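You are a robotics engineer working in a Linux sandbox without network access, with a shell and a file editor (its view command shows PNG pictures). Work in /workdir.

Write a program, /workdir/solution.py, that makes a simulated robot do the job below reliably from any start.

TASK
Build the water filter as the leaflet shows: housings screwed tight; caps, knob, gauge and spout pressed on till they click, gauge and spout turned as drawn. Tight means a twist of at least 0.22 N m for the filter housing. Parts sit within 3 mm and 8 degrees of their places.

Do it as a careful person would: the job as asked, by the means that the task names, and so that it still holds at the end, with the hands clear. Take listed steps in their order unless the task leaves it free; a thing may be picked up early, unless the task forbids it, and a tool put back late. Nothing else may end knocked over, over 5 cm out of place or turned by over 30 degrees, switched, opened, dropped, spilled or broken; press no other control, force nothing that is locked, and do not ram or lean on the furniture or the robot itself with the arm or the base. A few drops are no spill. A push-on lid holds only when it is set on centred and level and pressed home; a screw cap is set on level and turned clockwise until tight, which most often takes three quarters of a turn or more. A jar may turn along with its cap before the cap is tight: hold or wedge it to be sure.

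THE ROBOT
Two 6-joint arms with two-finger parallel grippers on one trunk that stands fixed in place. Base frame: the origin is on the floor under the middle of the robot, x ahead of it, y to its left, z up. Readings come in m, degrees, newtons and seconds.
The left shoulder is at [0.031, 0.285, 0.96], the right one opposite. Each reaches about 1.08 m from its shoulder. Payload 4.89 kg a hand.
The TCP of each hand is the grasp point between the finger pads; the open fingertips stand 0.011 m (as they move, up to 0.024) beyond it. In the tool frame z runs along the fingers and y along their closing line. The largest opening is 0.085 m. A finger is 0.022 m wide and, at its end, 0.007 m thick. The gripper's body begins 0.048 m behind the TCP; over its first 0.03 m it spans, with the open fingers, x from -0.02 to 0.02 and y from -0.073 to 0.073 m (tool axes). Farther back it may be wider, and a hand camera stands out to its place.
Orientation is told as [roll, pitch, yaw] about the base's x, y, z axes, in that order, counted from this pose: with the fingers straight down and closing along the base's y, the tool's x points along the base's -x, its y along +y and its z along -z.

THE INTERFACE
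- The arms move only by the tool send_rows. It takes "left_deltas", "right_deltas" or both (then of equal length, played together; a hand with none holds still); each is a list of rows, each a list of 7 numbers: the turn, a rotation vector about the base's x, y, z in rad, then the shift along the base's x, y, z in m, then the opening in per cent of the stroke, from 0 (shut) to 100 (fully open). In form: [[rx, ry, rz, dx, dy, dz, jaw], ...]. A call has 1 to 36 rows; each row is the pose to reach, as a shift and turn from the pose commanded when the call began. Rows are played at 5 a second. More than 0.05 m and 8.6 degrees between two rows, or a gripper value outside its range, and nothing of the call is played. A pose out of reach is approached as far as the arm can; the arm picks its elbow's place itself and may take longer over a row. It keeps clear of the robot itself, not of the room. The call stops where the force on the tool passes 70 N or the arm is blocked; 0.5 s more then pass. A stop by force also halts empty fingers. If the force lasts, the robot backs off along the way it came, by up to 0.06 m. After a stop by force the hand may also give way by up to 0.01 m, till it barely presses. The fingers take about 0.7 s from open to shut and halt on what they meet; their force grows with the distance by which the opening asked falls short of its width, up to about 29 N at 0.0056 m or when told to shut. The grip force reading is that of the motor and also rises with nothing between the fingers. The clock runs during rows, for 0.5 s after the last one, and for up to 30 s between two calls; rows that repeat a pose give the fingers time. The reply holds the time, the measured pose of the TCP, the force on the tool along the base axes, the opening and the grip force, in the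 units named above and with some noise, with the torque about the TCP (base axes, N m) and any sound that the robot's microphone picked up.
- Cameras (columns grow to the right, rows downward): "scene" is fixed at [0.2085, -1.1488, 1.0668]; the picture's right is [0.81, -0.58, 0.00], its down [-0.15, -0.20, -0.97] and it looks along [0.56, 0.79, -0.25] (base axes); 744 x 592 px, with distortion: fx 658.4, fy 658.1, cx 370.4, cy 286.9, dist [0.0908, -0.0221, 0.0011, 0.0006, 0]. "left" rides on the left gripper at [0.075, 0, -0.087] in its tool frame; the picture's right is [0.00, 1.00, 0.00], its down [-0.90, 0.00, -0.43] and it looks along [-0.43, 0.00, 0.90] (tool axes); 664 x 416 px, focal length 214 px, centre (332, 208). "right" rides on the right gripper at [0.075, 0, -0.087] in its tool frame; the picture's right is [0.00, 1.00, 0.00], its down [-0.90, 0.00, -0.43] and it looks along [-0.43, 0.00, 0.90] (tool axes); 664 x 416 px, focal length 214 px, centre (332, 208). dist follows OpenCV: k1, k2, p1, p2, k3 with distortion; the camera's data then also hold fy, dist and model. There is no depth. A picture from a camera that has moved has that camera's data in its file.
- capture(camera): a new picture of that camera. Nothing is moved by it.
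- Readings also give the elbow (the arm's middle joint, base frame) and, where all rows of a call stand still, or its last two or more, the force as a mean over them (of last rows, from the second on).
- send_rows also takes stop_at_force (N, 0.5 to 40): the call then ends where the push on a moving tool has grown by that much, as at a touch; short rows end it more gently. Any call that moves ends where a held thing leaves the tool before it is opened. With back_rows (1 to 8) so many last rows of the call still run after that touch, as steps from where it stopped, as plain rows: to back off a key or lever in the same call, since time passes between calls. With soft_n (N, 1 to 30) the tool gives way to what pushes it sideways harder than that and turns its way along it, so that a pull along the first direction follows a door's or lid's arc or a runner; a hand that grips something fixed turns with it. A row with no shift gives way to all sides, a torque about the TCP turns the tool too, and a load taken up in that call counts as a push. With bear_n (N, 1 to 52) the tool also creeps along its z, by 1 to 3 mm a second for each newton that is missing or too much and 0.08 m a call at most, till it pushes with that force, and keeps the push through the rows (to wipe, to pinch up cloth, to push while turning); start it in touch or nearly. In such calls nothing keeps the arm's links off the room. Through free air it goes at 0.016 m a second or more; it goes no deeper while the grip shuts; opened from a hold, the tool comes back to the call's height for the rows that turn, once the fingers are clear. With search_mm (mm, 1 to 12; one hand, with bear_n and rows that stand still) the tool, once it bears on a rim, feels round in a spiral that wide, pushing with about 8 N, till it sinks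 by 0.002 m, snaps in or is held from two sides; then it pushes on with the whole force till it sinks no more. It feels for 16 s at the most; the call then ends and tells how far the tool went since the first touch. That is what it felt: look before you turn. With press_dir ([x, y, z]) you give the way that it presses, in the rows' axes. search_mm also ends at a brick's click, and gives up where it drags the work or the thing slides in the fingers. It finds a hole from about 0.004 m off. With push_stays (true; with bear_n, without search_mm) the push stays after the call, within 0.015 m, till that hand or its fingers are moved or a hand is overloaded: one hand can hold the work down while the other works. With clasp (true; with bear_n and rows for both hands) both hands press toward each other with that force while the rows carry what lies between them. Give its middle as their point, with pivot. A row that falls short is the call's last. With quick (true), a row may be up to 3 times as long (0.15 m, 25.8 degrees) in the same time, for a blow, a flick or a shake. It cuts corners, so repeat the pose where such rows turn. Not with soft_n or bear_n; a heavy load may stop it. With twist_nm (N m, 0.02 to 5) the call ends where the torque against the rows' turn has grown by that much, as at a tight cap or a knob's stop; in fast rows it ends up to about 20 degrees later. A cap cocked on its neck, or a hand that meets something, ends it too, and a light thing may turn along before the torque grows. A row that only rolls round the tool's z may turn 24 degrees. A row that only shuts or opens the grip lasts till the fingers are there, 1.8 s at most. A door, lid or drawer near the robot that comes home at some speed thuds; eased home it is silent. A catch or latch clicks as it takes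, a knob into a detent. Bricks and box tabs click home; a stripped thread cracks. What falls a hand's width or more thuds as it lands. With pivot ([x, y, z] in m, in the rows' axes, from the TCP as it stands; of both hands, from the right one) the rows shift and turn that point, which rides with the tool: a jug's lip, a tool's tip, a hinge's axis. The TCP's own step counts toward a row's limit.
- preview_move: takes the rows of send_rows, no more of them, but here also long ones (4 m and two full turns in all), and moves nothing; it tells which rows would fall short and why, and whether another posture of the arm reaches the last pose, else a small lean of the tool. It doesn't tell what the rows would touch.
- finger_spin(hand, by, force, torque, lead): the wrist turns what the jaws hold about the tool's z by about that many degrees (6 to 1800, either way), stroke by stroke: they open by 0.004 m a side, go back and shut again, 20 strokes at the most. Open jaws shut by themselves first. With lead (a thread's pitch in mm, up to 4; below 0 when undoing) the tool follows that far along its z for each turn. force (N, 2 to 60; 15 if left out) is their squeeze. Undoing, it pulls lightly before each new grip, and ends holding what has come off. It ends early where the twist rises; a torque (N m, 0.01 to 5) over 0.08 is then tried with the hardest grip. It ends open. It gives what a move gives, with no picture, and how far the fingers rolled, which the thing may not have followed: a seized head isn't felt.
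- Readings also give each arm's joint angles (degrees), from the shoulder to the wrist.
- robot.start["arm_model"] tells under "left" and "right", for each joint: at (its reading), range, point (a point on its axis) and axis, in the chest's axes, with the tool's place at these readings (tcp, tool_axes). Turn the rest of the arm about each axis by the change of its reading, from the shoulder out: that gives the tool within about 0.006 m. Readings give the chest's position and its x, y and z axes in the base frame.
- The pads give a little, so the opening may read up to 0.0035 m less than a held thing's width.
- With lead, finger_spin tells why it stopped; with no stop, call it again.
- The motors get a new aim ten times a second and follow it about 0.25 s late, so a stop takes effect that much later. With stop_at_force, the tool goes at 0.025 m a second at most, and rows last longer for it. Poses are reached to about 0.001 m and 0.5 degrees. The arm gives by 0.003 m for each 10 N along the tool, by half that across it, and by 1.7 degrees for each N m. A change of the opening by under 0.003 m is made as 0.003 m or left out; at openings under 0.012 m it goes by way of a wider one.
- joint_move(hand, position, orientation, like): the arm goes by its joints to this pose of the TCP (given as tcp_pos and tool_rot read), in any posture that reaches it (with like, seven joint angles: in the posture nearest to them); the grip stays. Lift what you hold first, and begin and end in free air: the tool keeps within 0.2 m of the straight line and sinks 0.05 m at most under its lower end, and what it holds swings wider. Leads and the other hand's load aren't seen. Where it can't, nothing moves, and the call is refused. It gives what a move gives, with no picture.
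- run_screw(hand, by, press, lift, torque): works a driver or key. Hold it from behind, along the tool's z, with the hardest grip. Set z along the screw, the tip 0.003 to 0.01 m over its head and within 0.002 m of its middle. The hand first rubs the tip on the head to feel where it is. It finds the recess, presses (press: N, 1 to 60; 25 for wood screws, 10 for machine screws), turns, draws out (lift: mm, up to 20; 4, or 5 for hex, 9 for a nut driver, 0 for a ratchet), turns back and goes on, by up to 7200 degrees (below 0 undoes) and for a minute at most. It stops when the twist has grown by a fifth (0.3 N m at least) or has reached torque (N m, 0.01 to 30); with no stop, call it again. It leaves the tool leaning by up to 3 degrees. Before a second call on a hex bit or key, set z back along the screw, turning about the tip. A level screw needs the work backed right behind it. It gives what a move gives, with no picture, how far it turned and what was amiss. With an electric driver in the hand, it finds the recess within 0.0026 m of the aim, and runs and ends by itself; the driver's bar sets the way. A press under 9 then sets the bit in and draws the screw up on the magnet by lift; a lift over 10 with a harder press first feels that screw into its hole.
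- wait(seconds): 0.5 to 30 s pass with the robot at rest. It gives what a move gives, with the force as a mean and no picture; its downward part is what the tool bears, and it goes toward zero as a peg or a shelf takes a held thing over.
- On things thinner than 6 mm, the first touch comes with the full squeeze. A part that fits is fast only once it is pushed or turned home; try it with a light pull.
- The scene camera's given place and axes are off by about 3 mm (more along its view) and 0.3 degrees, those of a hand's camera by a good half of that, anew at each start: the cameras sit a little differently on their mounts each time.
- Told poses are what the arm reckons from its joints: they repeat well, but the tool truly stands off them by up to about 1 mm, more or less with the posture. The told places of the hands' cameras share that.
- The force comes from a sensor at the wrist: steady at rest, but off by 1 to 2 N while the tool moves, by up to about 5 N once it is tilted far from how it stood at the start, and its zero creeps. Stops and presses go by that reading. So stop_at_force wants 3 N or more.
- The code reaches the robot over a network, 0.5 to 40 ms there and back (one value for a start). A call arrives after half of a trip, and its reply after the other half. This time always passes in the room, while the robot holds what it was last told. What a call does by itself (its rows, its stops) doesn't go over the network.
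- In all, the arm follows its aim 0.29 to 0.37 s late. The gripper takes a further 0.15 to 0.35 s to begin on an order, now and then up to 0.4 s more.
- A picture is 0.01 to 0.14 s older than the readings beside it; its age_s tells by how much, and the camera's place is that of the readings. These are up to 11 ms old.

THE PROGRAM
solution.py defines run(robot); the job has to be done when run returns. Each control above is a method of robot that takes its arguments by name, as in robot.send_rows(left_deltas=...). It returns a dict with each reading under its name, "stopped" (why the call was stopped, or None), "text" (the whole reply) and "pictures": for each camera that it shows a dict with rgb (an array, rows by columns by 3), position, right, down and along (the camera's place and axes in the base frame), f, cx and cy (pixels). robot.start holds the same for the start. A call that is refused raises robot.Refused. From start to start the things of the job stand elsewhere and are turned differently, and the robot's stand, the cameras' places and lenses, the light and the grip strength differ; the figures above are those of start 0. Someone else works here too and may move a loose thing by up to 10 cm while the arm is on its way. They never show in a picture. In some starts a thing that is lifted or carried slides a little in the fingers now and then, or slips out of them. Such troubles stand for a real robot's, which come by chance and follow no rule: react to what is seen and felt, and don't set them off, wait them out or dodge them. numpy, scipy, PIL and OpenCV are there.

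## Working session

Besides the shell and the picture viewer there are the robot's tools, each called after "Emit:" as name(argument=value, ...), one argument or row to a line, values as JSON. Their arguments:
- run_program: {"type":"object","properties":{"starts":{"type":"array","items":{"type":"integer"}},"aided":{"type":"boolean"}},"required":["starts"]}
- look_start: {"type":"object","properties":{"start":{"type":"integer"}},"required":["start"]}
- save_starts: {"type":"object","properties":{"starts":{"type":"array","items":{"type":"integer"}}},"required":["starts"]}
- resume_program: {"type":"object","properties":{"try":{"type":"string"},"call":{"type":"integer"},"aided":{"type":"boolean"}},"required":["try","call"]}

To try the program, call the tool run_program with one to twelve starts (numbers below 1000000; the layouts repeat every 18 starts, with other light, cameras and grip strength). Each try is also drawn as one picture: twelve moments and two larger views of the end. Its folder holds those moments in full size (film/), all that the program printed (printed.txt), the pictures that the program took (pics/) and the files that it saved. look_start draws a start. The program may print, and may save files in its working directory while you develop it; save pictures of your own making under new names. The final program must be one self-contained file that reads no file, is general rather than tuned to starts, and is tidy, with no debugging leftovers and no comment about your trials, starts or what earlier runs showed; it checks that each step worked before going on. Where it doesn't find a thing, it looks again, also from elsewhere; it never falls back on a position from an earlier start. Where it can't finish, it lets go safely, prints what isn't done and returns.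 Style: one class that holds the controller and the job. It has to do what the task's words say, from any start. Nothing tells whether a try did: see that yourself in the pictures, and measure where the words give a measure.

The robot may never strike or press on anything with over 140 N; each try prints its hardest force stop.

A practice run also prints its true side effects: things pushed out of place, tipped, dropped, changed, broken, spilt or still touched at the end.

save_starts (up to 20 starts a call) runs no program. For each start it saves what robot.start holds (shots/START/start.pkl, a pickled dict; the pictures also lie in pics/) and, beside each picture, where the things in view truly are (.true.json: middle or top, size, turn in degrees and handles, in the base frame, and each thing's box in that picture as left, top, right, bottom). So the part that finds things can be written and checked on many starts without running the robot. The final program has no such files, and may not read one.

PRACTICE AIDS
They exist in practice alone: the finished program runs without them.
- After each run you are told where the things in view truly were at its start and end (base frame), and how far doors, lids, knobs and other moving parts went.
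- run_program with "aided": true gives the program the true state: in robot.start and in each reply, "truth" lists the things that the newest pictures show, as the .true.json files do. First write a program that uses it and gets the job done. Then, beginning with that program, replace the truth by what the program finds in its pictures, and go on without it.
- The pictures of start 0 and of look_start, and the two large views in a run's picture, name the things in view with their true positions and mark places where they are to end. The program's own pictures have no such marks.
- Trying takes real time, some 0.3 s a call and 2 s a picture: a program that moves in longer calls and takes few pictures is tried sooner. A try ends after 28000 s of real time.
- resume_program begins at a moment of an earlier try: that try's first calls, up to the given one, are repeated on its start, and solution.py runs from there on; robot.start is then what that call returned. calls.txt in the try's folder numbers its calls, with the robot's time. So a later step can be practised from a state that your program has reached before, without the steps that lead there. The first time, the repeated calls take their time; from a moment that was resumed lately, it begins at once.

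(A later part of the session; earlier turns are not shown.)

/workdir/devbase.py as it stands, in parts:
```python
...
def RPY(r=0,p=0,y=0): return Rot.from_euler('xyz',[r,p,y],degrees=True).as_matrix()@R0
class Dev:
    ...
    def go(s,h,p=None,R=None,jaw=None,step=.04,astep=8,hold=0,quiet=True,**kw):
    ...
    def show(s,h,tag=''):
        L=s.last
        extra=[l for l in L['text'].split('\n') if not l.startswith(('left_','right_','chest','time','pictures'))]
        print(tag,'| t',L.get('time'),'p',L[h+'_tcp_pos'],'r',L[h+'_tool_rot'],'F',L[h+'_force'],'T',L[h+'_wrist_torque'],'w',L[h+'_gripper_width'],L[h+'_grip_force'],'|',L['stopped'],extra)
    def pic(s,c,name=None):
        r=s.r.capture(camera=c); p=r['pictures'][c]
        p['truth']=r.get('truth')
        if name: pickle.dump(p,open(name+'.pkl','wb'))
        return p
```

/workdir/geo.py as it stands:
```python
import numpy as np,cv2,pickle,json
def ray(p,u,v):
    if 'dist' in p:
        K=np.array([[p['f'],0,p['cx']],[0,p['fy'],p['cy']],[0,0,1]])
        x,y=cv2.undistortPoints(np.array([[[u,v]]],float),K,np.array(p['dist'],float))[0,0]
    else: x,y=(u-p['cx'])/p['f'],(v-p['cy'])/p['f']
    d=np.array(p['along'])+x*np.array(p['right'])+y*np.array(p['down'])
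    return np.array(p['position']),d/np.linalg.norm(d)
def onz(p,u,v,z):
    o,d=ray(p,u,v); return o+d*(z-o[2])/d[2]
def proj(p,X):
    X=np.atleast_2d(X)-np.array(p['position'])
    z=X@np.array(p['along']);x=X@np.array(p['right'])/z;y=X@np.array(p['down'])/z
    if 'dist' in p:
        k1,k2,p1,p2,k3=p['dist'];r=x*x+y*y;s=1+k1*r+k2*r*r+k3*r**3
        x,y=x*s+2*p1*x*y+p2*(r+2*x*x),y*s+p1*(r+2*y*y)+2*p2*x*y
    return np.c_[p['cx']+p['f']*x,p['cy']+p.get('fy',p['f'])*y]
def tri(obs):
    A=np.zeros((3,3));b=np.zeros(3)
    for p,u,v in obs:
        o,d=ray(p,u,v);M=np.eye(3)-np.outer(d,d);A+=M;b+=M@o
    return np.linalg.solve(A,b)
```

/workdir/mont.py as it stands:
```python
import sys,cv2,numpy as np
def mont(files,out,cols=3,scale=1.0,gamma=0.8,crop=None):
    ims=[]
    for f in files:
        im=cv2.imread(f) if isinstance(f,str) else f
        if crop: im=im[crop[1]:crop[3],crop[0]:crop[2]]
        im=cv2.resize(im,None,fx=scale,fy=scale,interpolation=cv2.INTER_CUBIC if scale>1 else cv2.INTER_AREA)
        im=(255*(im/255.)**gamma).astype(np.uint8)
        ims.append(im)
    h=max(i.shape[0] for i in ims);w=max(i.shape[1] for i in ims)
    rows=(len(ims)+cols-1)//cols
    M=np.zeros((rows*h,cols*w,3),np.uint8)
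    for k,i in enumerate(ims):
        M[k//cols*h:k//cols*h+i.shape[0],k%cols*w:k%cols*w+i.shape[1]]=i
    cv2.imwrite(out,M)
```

Emit:
run_program(
  starts=[0],
  aided=true,
)

```text
start 0: the program ran to its end; ended at 76 s after 79 calls; force stops 0; side effects: none; picture: runs/004_start0/film.png
truly, at the start (base frame, m): water filter base middle [0.767, -0.091, 0.736], turned -93.0 degrees; seal ring middle [0.681, -0.522, 0.728], turned 5.0 degrees; sediment cartridge middle [0.695, 0.246, 0.764], turned -179.0 degrees; centring ring middle [0.626, 0.331, 0.724], turned -179.0 degrees; seal ring middle [0.674, -0.436, 0.728], turned 5.0 degrees; carbon cartridge middle [0.697, 0.16, 0.764], turned -179.0 degrees; centring ring middle [0.627, 0.245, 0.724], turned -179.0 degrees; seal ring middle [0.667, -0.35, 0.728], turned 5.0 degrees; mineral cartridge middle [0.694, 0.332, 0.764], turned -179.0 degrees; centring ring middle [0.629, 0.159, 0.724], turned -179.0 degrees; drip tray middle [0.818, -0.434, 0.73], turned 5.0 degrees; drip grid middle [0.732, -0.636, 0.727], turned -147.0 degrees; filter housing middle [0.774, 0.333, 0.771], turned -179.0 degrees; drain cap middle [0.746, -0.435, 0.727], turned 5.0 degrees; filter housing middle [0.775, 0.247, 0.771], turned -179.0 degrees; drain cap middle [0.647, -0.594, 0.719], turned -175.0 degrees
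truly, at the end (base frame, m): water filter base middle [0.767, -0.091, 0.736], turned -93.0 degrees; seal ring middle [0.681, -0.522, 0.728], turned 5.0 degrees; sediment cartridge middle [0.695, 0.246, 0.764], turned -179.0 degrees; centring ring middle [0.626, 0.331, 0.724], turned -179.0 degrees; seal ring middle [0.674, -0.436, 0.728], turned 5.0 degrees; carbon cartridge middle [0.697, 0.16, 0.764], turned -179.0 degrees; centring ring middle [0.627, 0.245, 0.724], turned -179.0 degrees; seal ring middle [0.667, -0.35, 0.728], turned 5.0 degrees; mineral cartridge middle [0.694, 0.332, 0.764], turned -179.0 degrees; centring ring middle [0.629, 0.159, 0.724], turned -179.0 degrees; drip tray middle [0.818, -0.434, 0.73], turned 5.0 degrees; drip grid middle [0.732, -0.636, 0.727], turned -147.0 degrees; filter housing middle [0.774, 0.333, 0.771], turned -179.0 degrees; drain cap middle [0.746, -0.435, 0.727], turned 5.0 degrees; filter housing middle [0.775, 0.247, 0.771], turned -179.0 degrees; drain cap middle [0.647, -0.594, 0.719], turned -175.0 degrees
```

```bash
cd /workdir; cat >> mont.py <<'E'
import pickle
def ld(f):
    return pickle.load(open(f,'rb'))
def bgr(f,flip=False):
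    im=ld(f)['rgb']
    if flip: im=im[::-1,::-1]
    return cv2.cvtColor(im.copy(),cv2.COLOR_RGB2BGR)
E
python3 -c "
from mont import *
D='runs/004_start0/'
mont([bgr(D+n+'.pkl',True) for n in ('leaf_7_71','leaf_15_68')],'v/a.png',2,4.5,gamma=.6,crop=(230,150,440,310))
mont([bgr(D+n+'.pkl') for n in ('r_grid','r_cap','r_seal1','r_small','r_gauge','r_tray')],'v/b.png',3,2.3,crop=(200,90,464,340))
mont([bgr(D+n+'.pkl',True) for n in ('r_board','r_spout','b_all','b_side')],'v/c.png',2,1.4)
"
```

```text
(no output)
```

View /workdir/v/a.png

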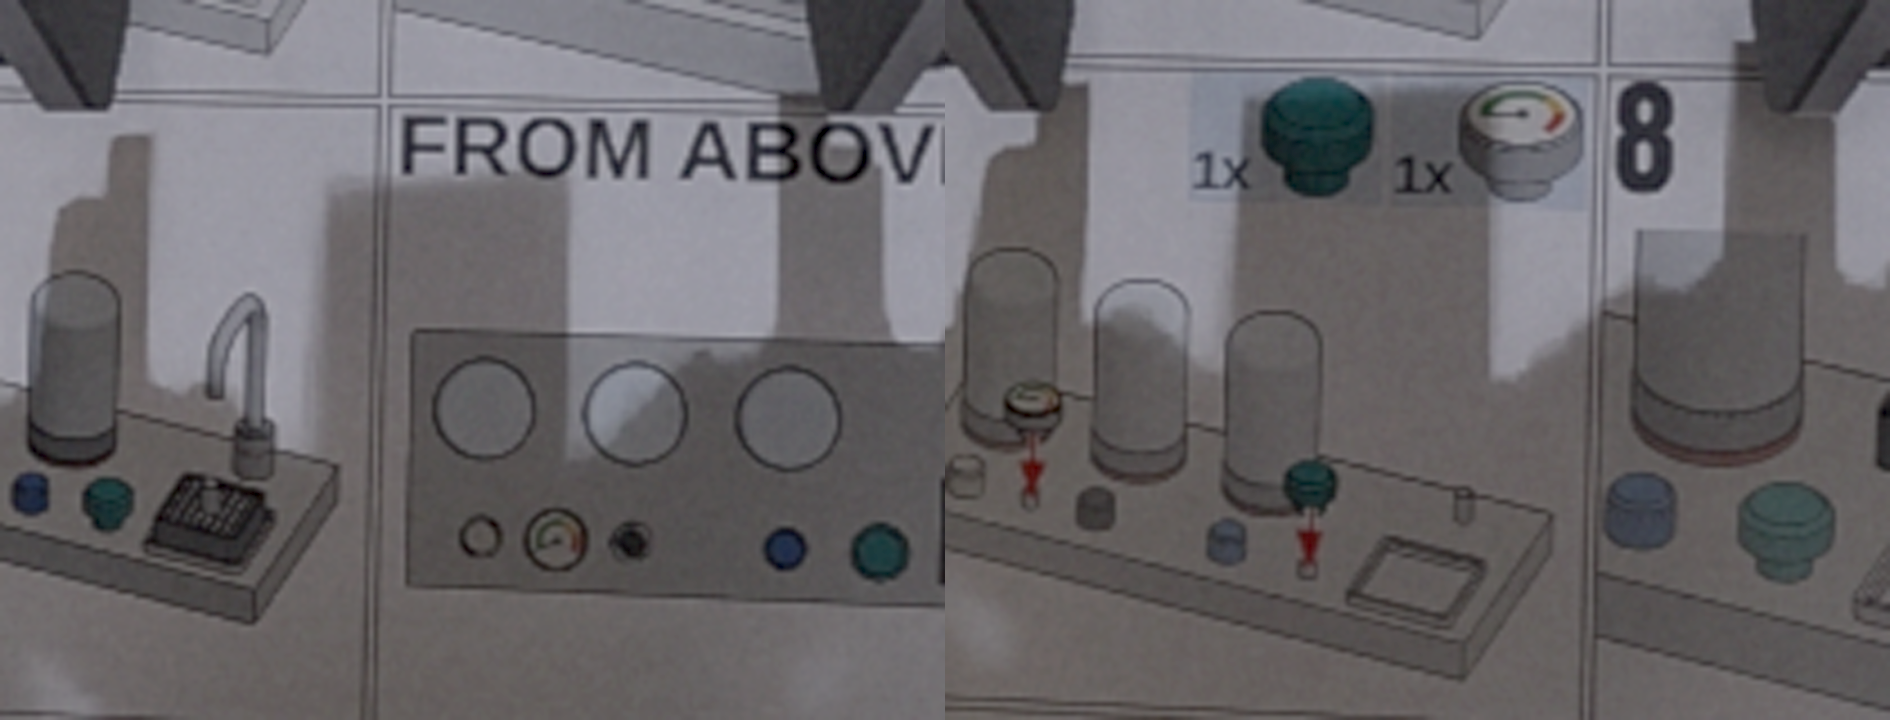

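View /workdir/v/b.png

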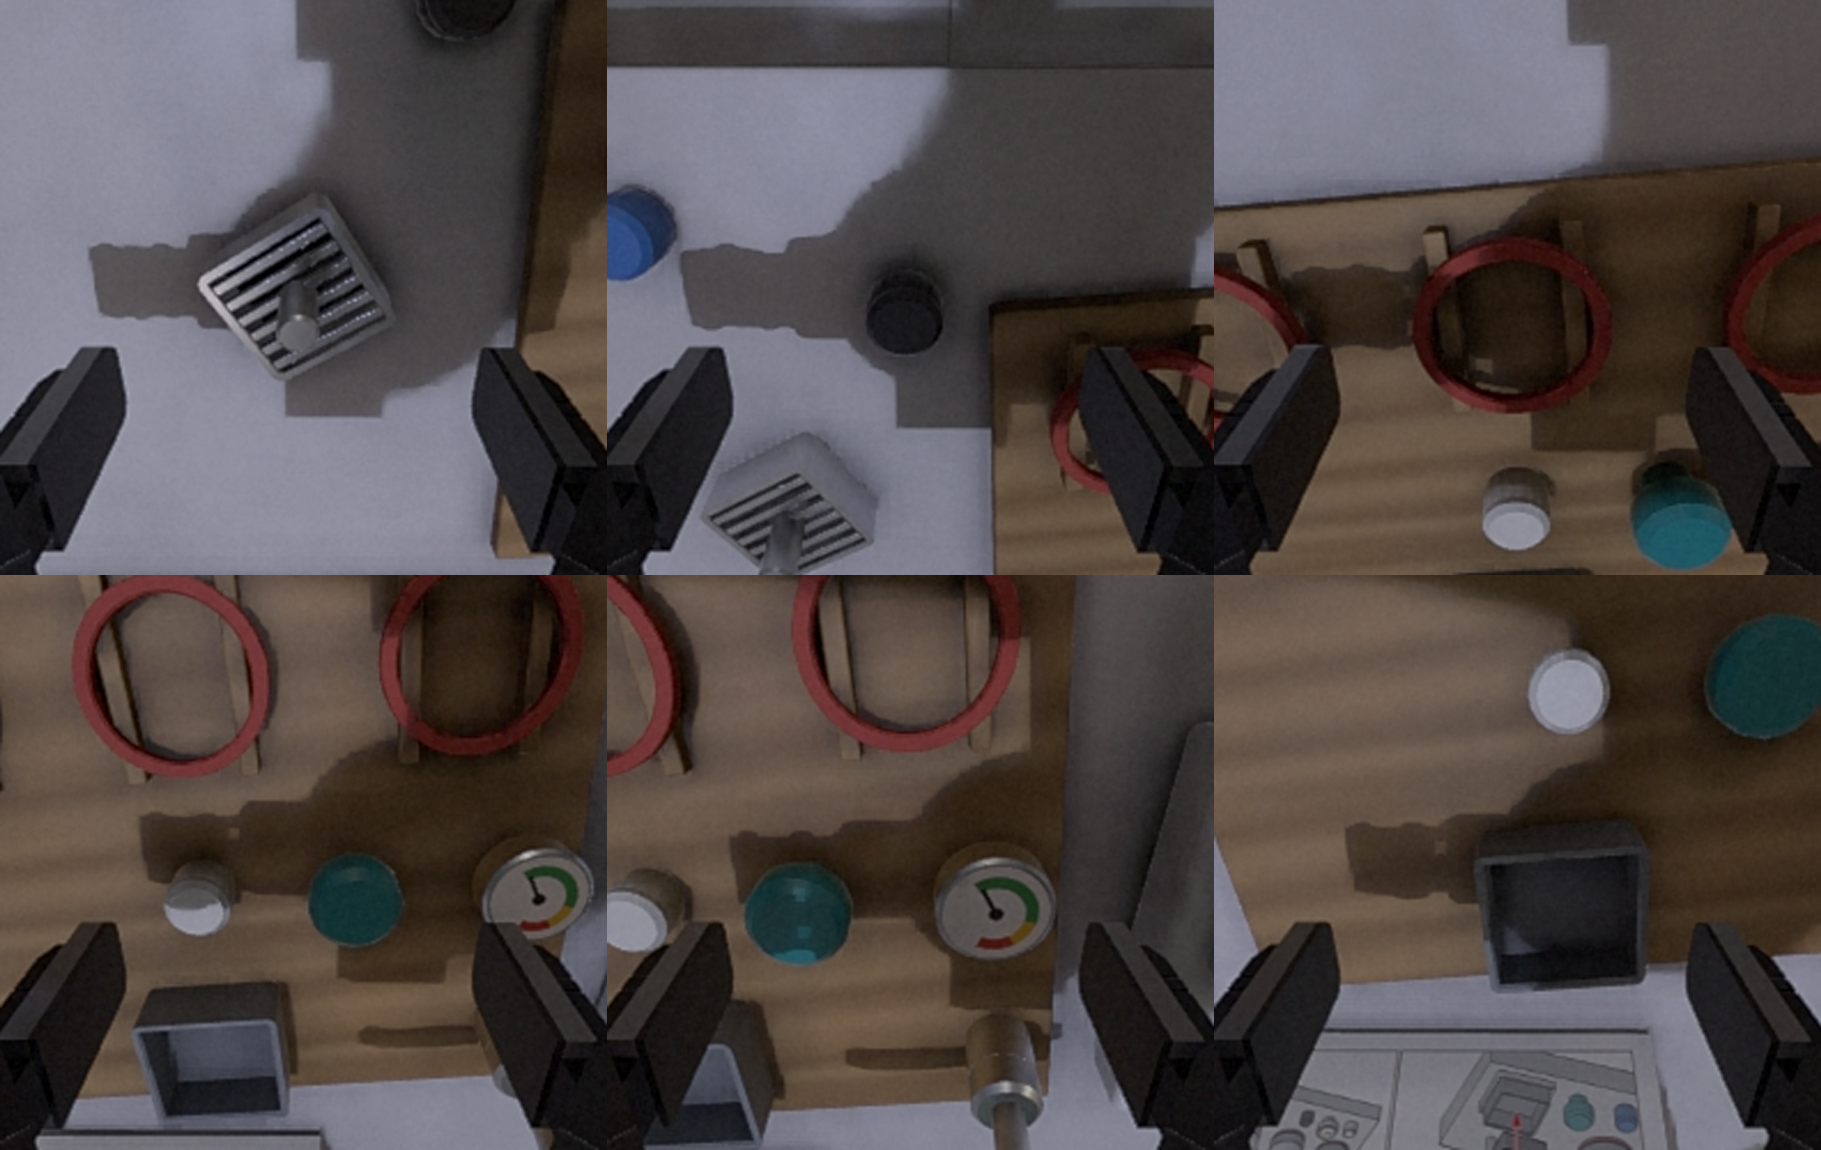

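View /workdir/v/c.png

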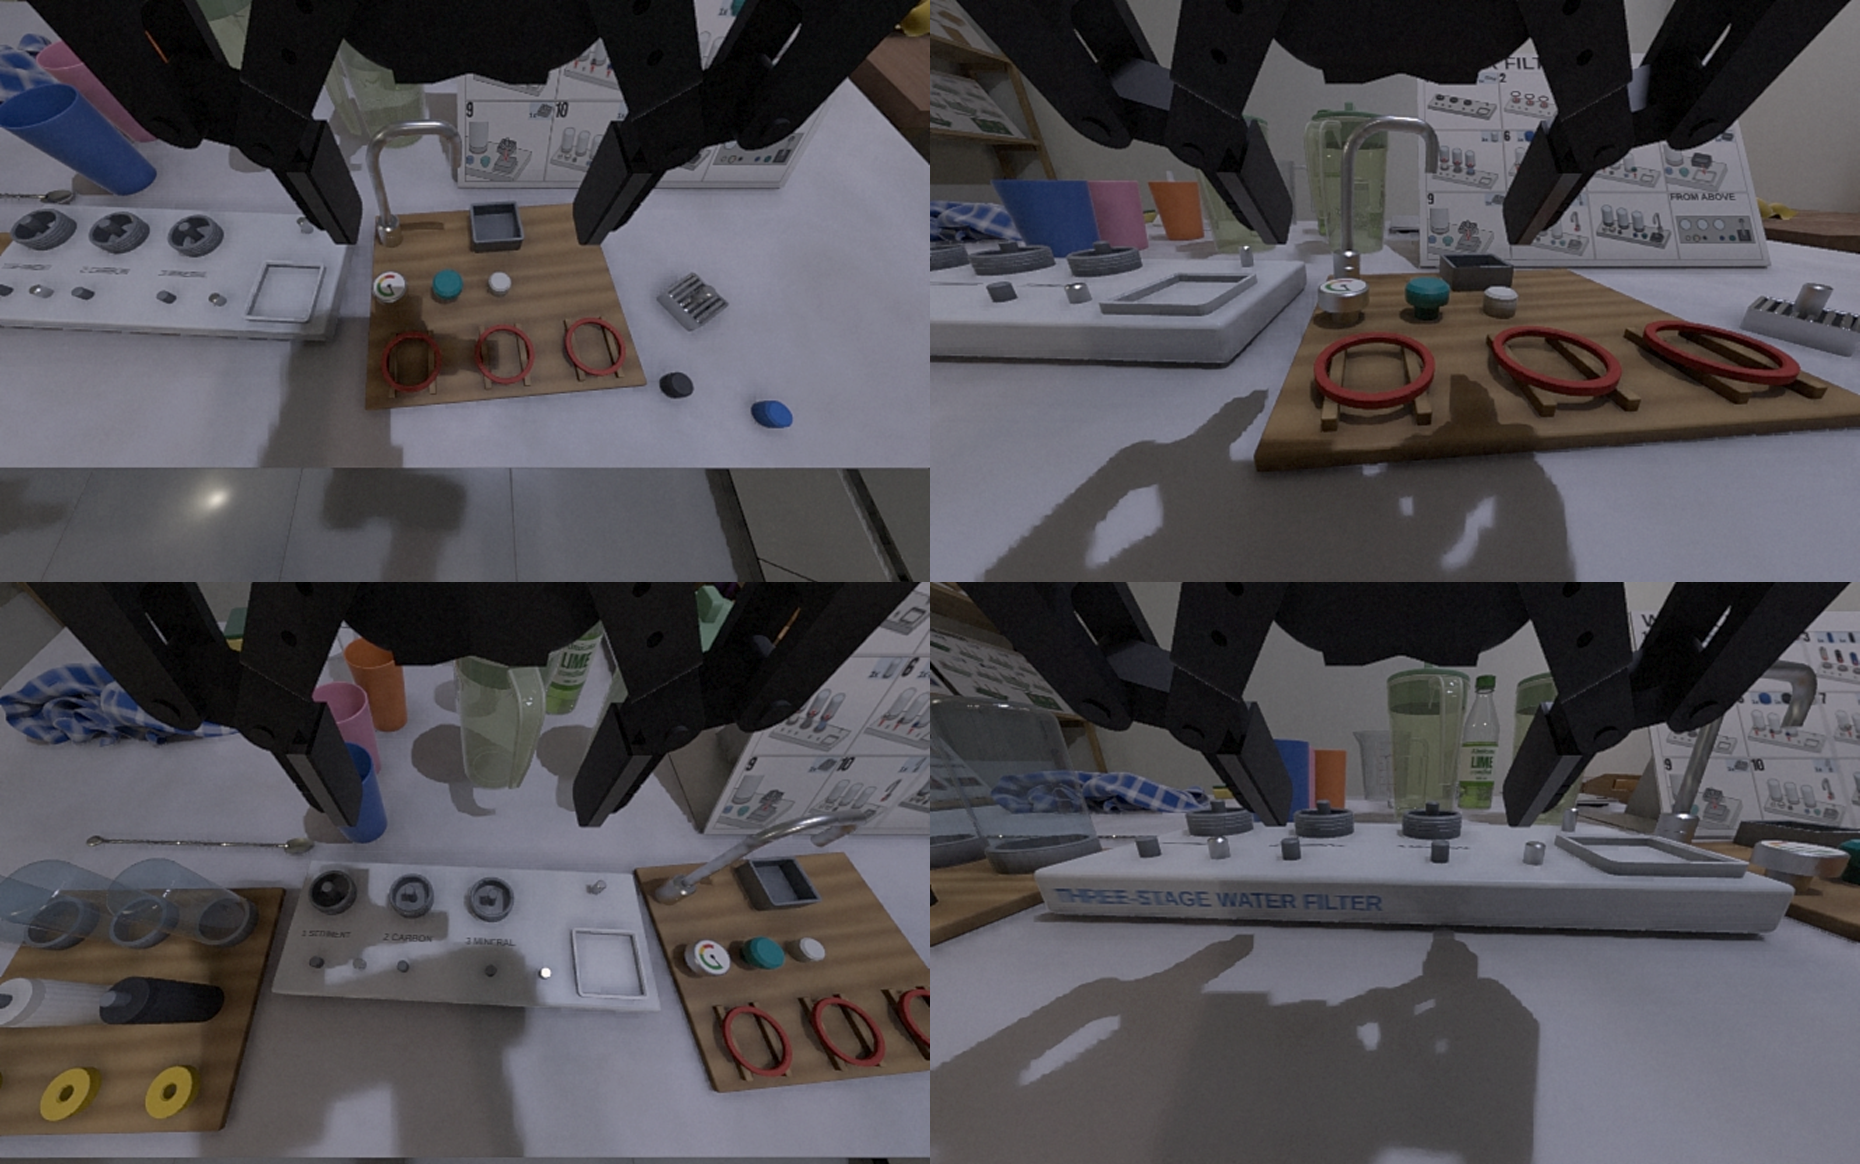

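```bash
cd /workdir; python3 -c "
from mont import *
D='runs/004_start0/'
mont([bgr(D+n+'.pkl',True) for n in ('b_f0','b_b0','b_f2','b_b2')],'v/a.png',2,2.2,crop=(110,110,554,380))
mont([bgr(D+n+'.pkl',True) for n in ('l_all','l_ring','l_cart','l_side')],'v/b.png',2,2.0,crop=(90,70,574,400))
"
```

```text
(no output)
```

View /workdir/v/a.png

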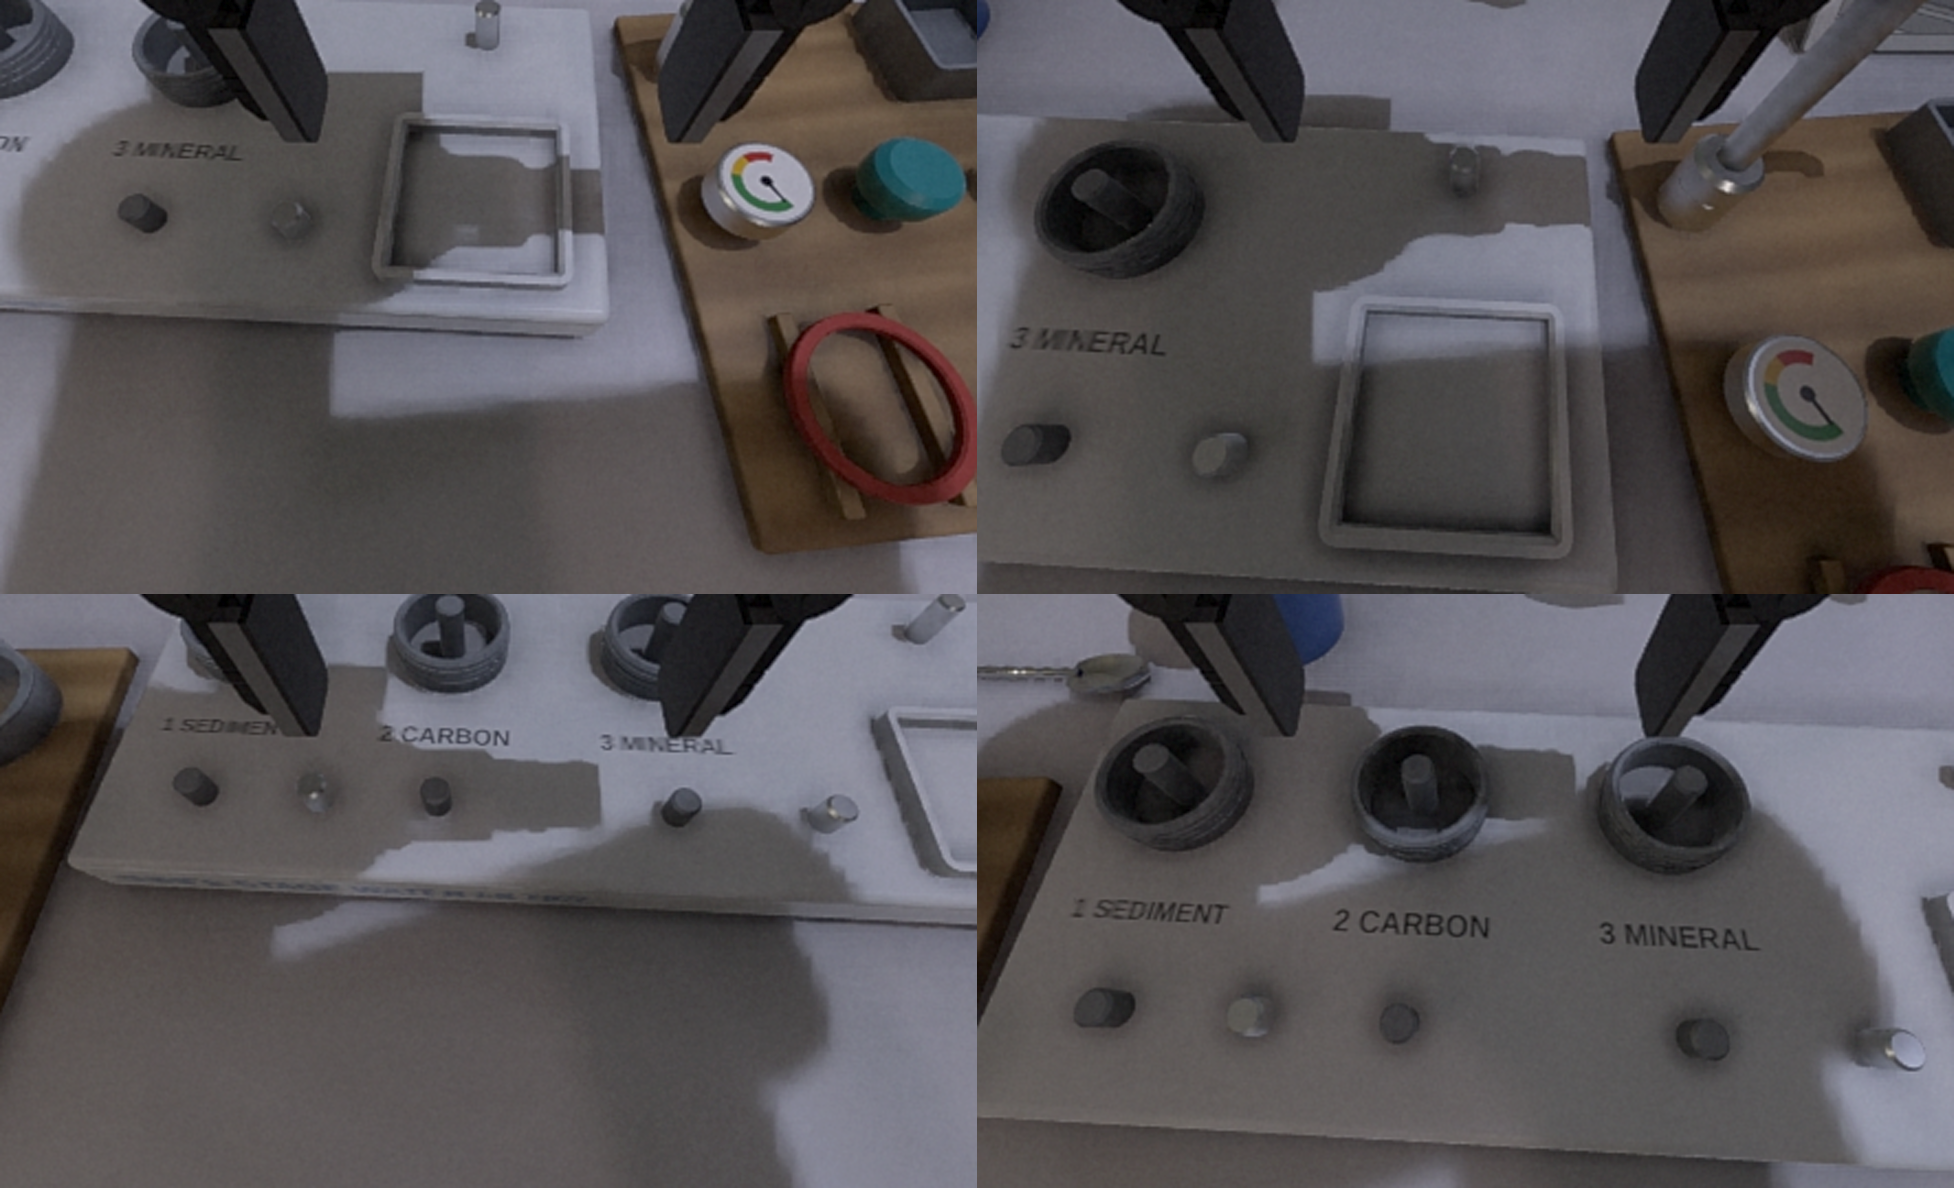

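View /workdir/v/b.png

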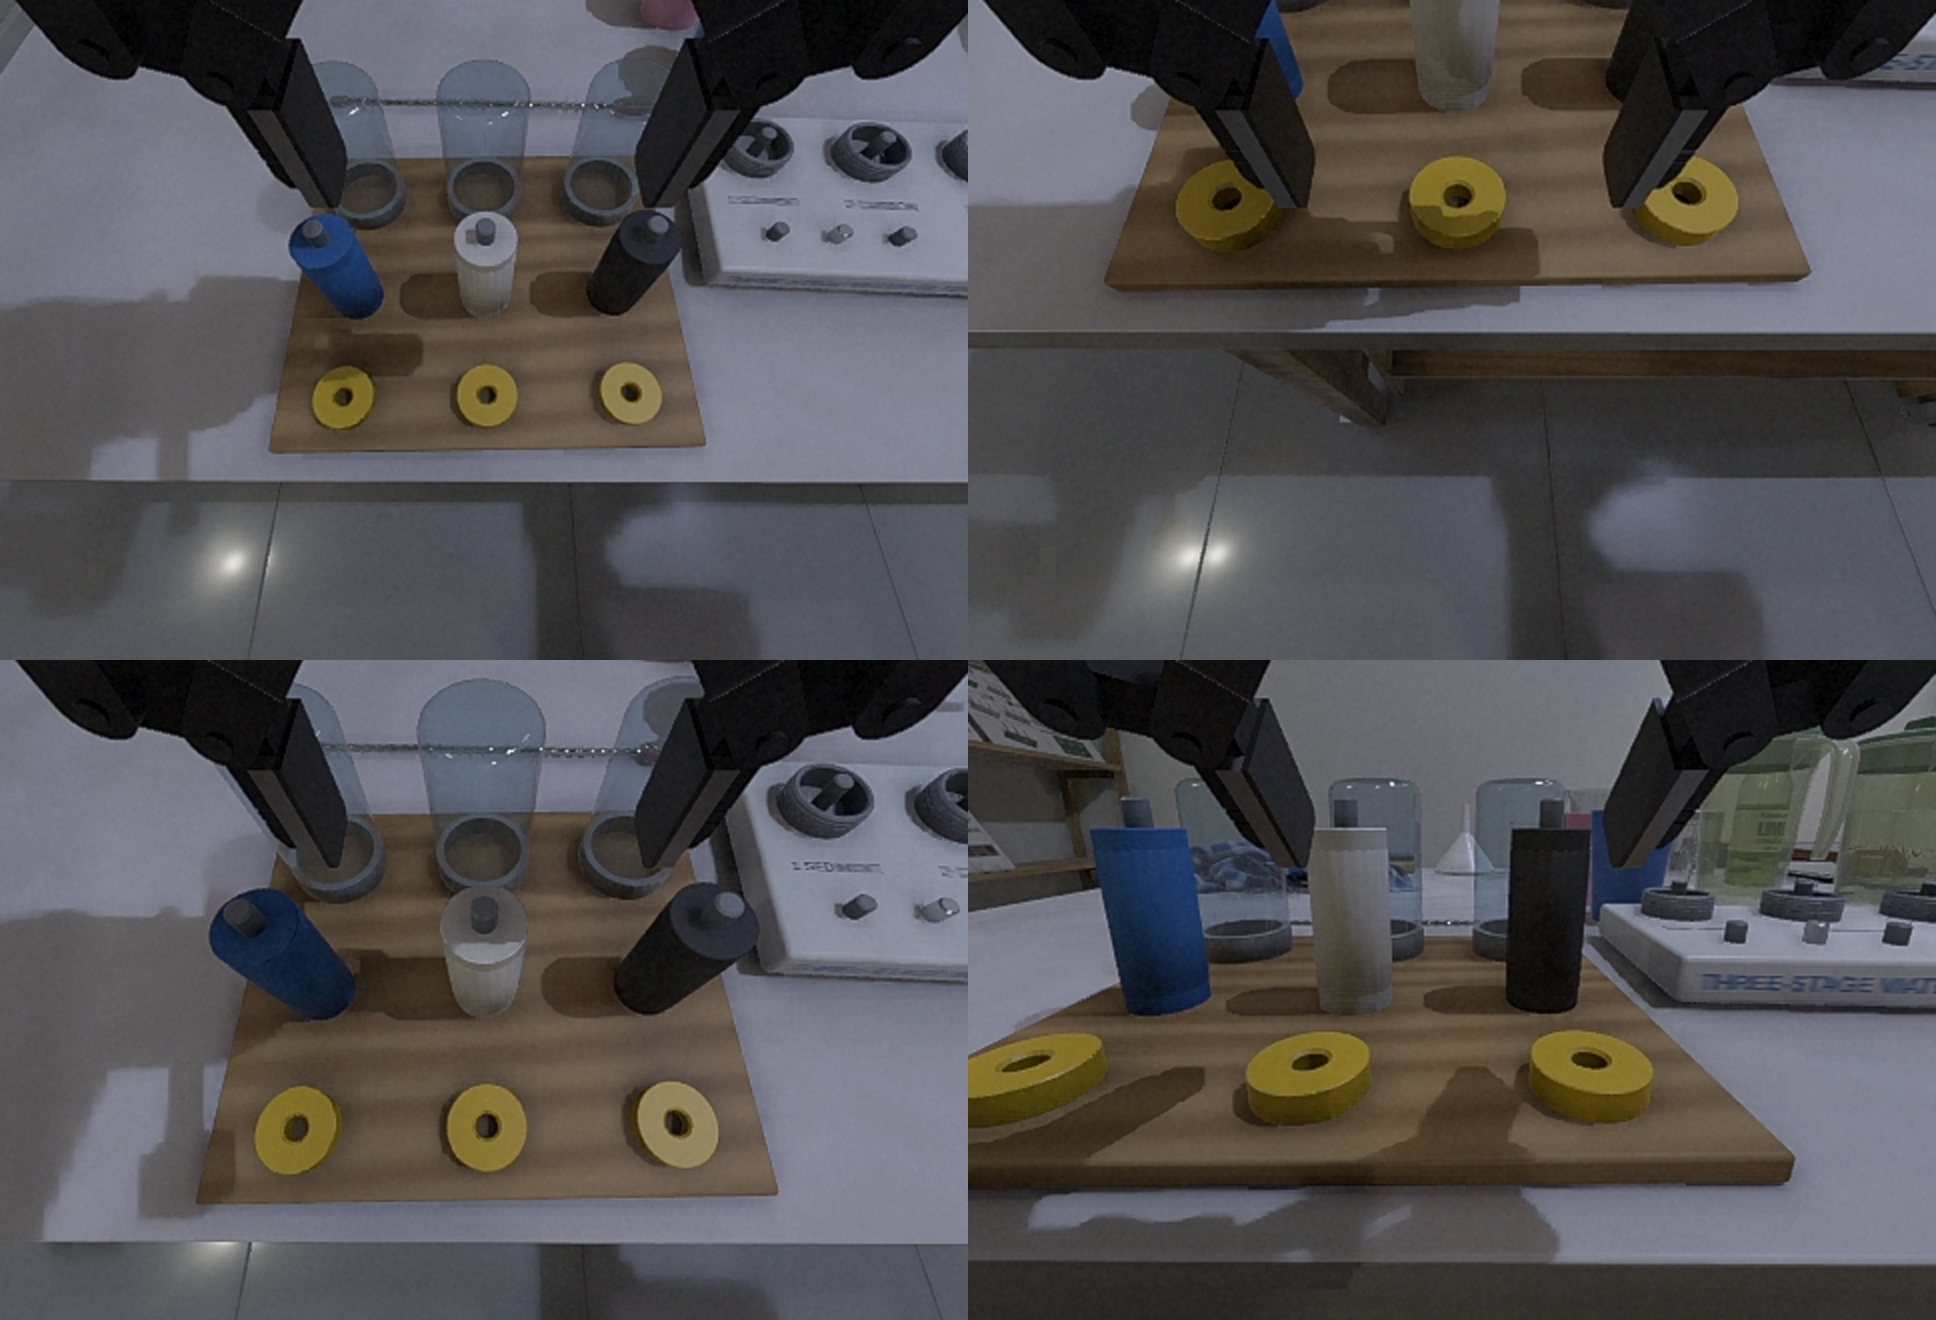

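```bash
cd /workdir; cat >> geo.py <<'E'
def ortho(p,c,yaw,z,hu,hv,res):
    """top view; right = u axis (yaw), up = v axis"""
    a=np.radians(yaw);U=np.array([np.cos(a),np.sin(a),0]);V=np.array([-np.sin(a),np.cos(a),0])
    us=np.arange(-hu,hu+res/2,res);vs=np.arange(hv,-hv-res/2,-res)
    X=np.array([c[0],c[1],z])+us[None,:,None]*U+vs[:,None,None]*V
    q=proj(p,X.reshape(-1,3)).reshape(len(vs),len(us),2).astype(np.float32)
    return cv2.remap(p['rgb'],q[...,0],q[...,1],cv2.INTER_CUBIC)
E
python3 -c "
from mont import *
from geo import *
D='runs/004_start0/'
L=[]
for n,z in (('b_b2',.738),('b_b0',.738)):
    im=cv2.cvtColor(ortho(ld(D+n+'.pkl'),(.767,-.091),-93,z,.19,.08,.0002),cv2.COLOR_RGB2BGR)
    im=(255*(im/255.)**.7).astype(np.uint8)
    for u in range(-180,181,20): cv2.line(im,(950+u*5,0),(950+u*5,800),(0,255,255),1);cv2.putText(im,str(u),(950+u*5,15),0,.5,(0,0,255))
    for v in range(-80,81,20): cv2.line(im,(0,400-v*5),(1900,400-v*5),(0,255,255),1);cv2.putText(im,str(v),(0,400-v*5),0,.5,(0,0,255))
    L.append(im)
mont(L,'v/a.png',1,.8,1)
"

```

```text
(no output)
```

View /workdir/v/a.png

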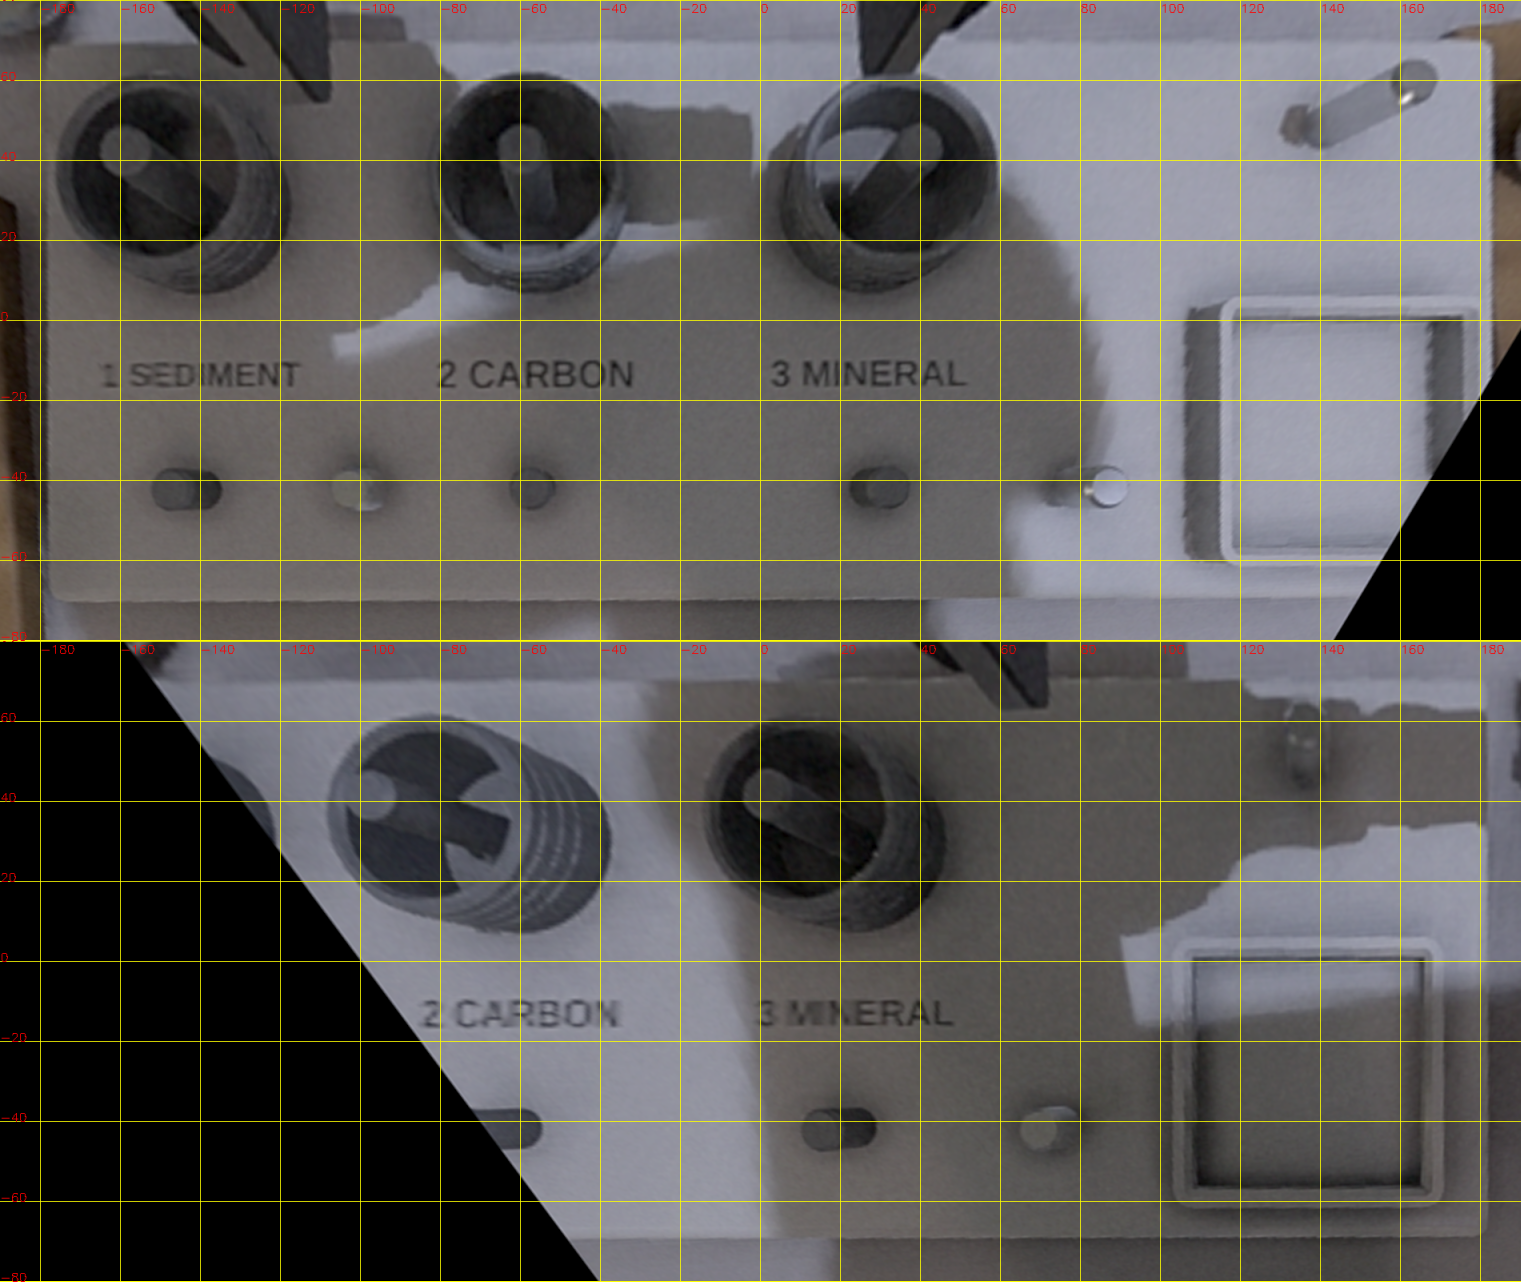

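```bash
cd /workdir; cat > e1.py <<'E'
def run(robot):
    d=Dev(robot)
    b=[t for t in robot.start['truth'] if 'base' in t['name']][0]
    a=np.radians(b['yaw']);U=np.array([np.cos(a),np.sin(a),0]);V=np.array([-np.sin(a),np.cos(a),0]);C=np.array(b['centre']);C[2]=0
    def at(u,v,z): return C+u*U+v*V+[0,0,z]
    k=0
    d.go('left',[.5,.4,1.0],RPY())
    for u,v,z,p,y in [(0,0,.92,0,0),(0,0,.85,0,0),(0,0,.85,0,80),(0,0,.85,0,-80),(0,0,.85,0,-140),(-.06,0,.82,0,0),(-.06,.03,.81,0,-70),(-.06,.03,.81,0,70),(-.06,0,.81,-25,20),(.08,0,.81,-25,0),(.1,.03,.81,0,0),(.1,0,.82,0,-60),(.05,-.03,.80,0,0),(-.1,-.03,.80,0,0),(0,-.08,.80,-45,0)]:
        d.go('right',at(u,v,z),RPY(0,p,y),hold=1);d.show('right');d.pic('right','R%02d'%k);k+=1
    d.go('right',[.5,-.4,1.0],RPY())
    k=0
    for u,v,z,p,y in [(-.06,0,.92,0,0),(-.06,0,.85,0,0),(-.06,0,.85,0,70),(-.06,0,.85,0,-80),(-.06,0,.85,0,-140),(-.06,.03,.81,0,-30),(-.06,0,.81,-25,-30),(.03,0,.81,-25,-30)]:
        d.go('left',at(u,v,z),RPY(0,p,y),hold=1);d.show('left');d.pic('left','L%02d'%k);k+=1
E
cat devbase.py e1.py > solution.py
```

```text
(no output)
```

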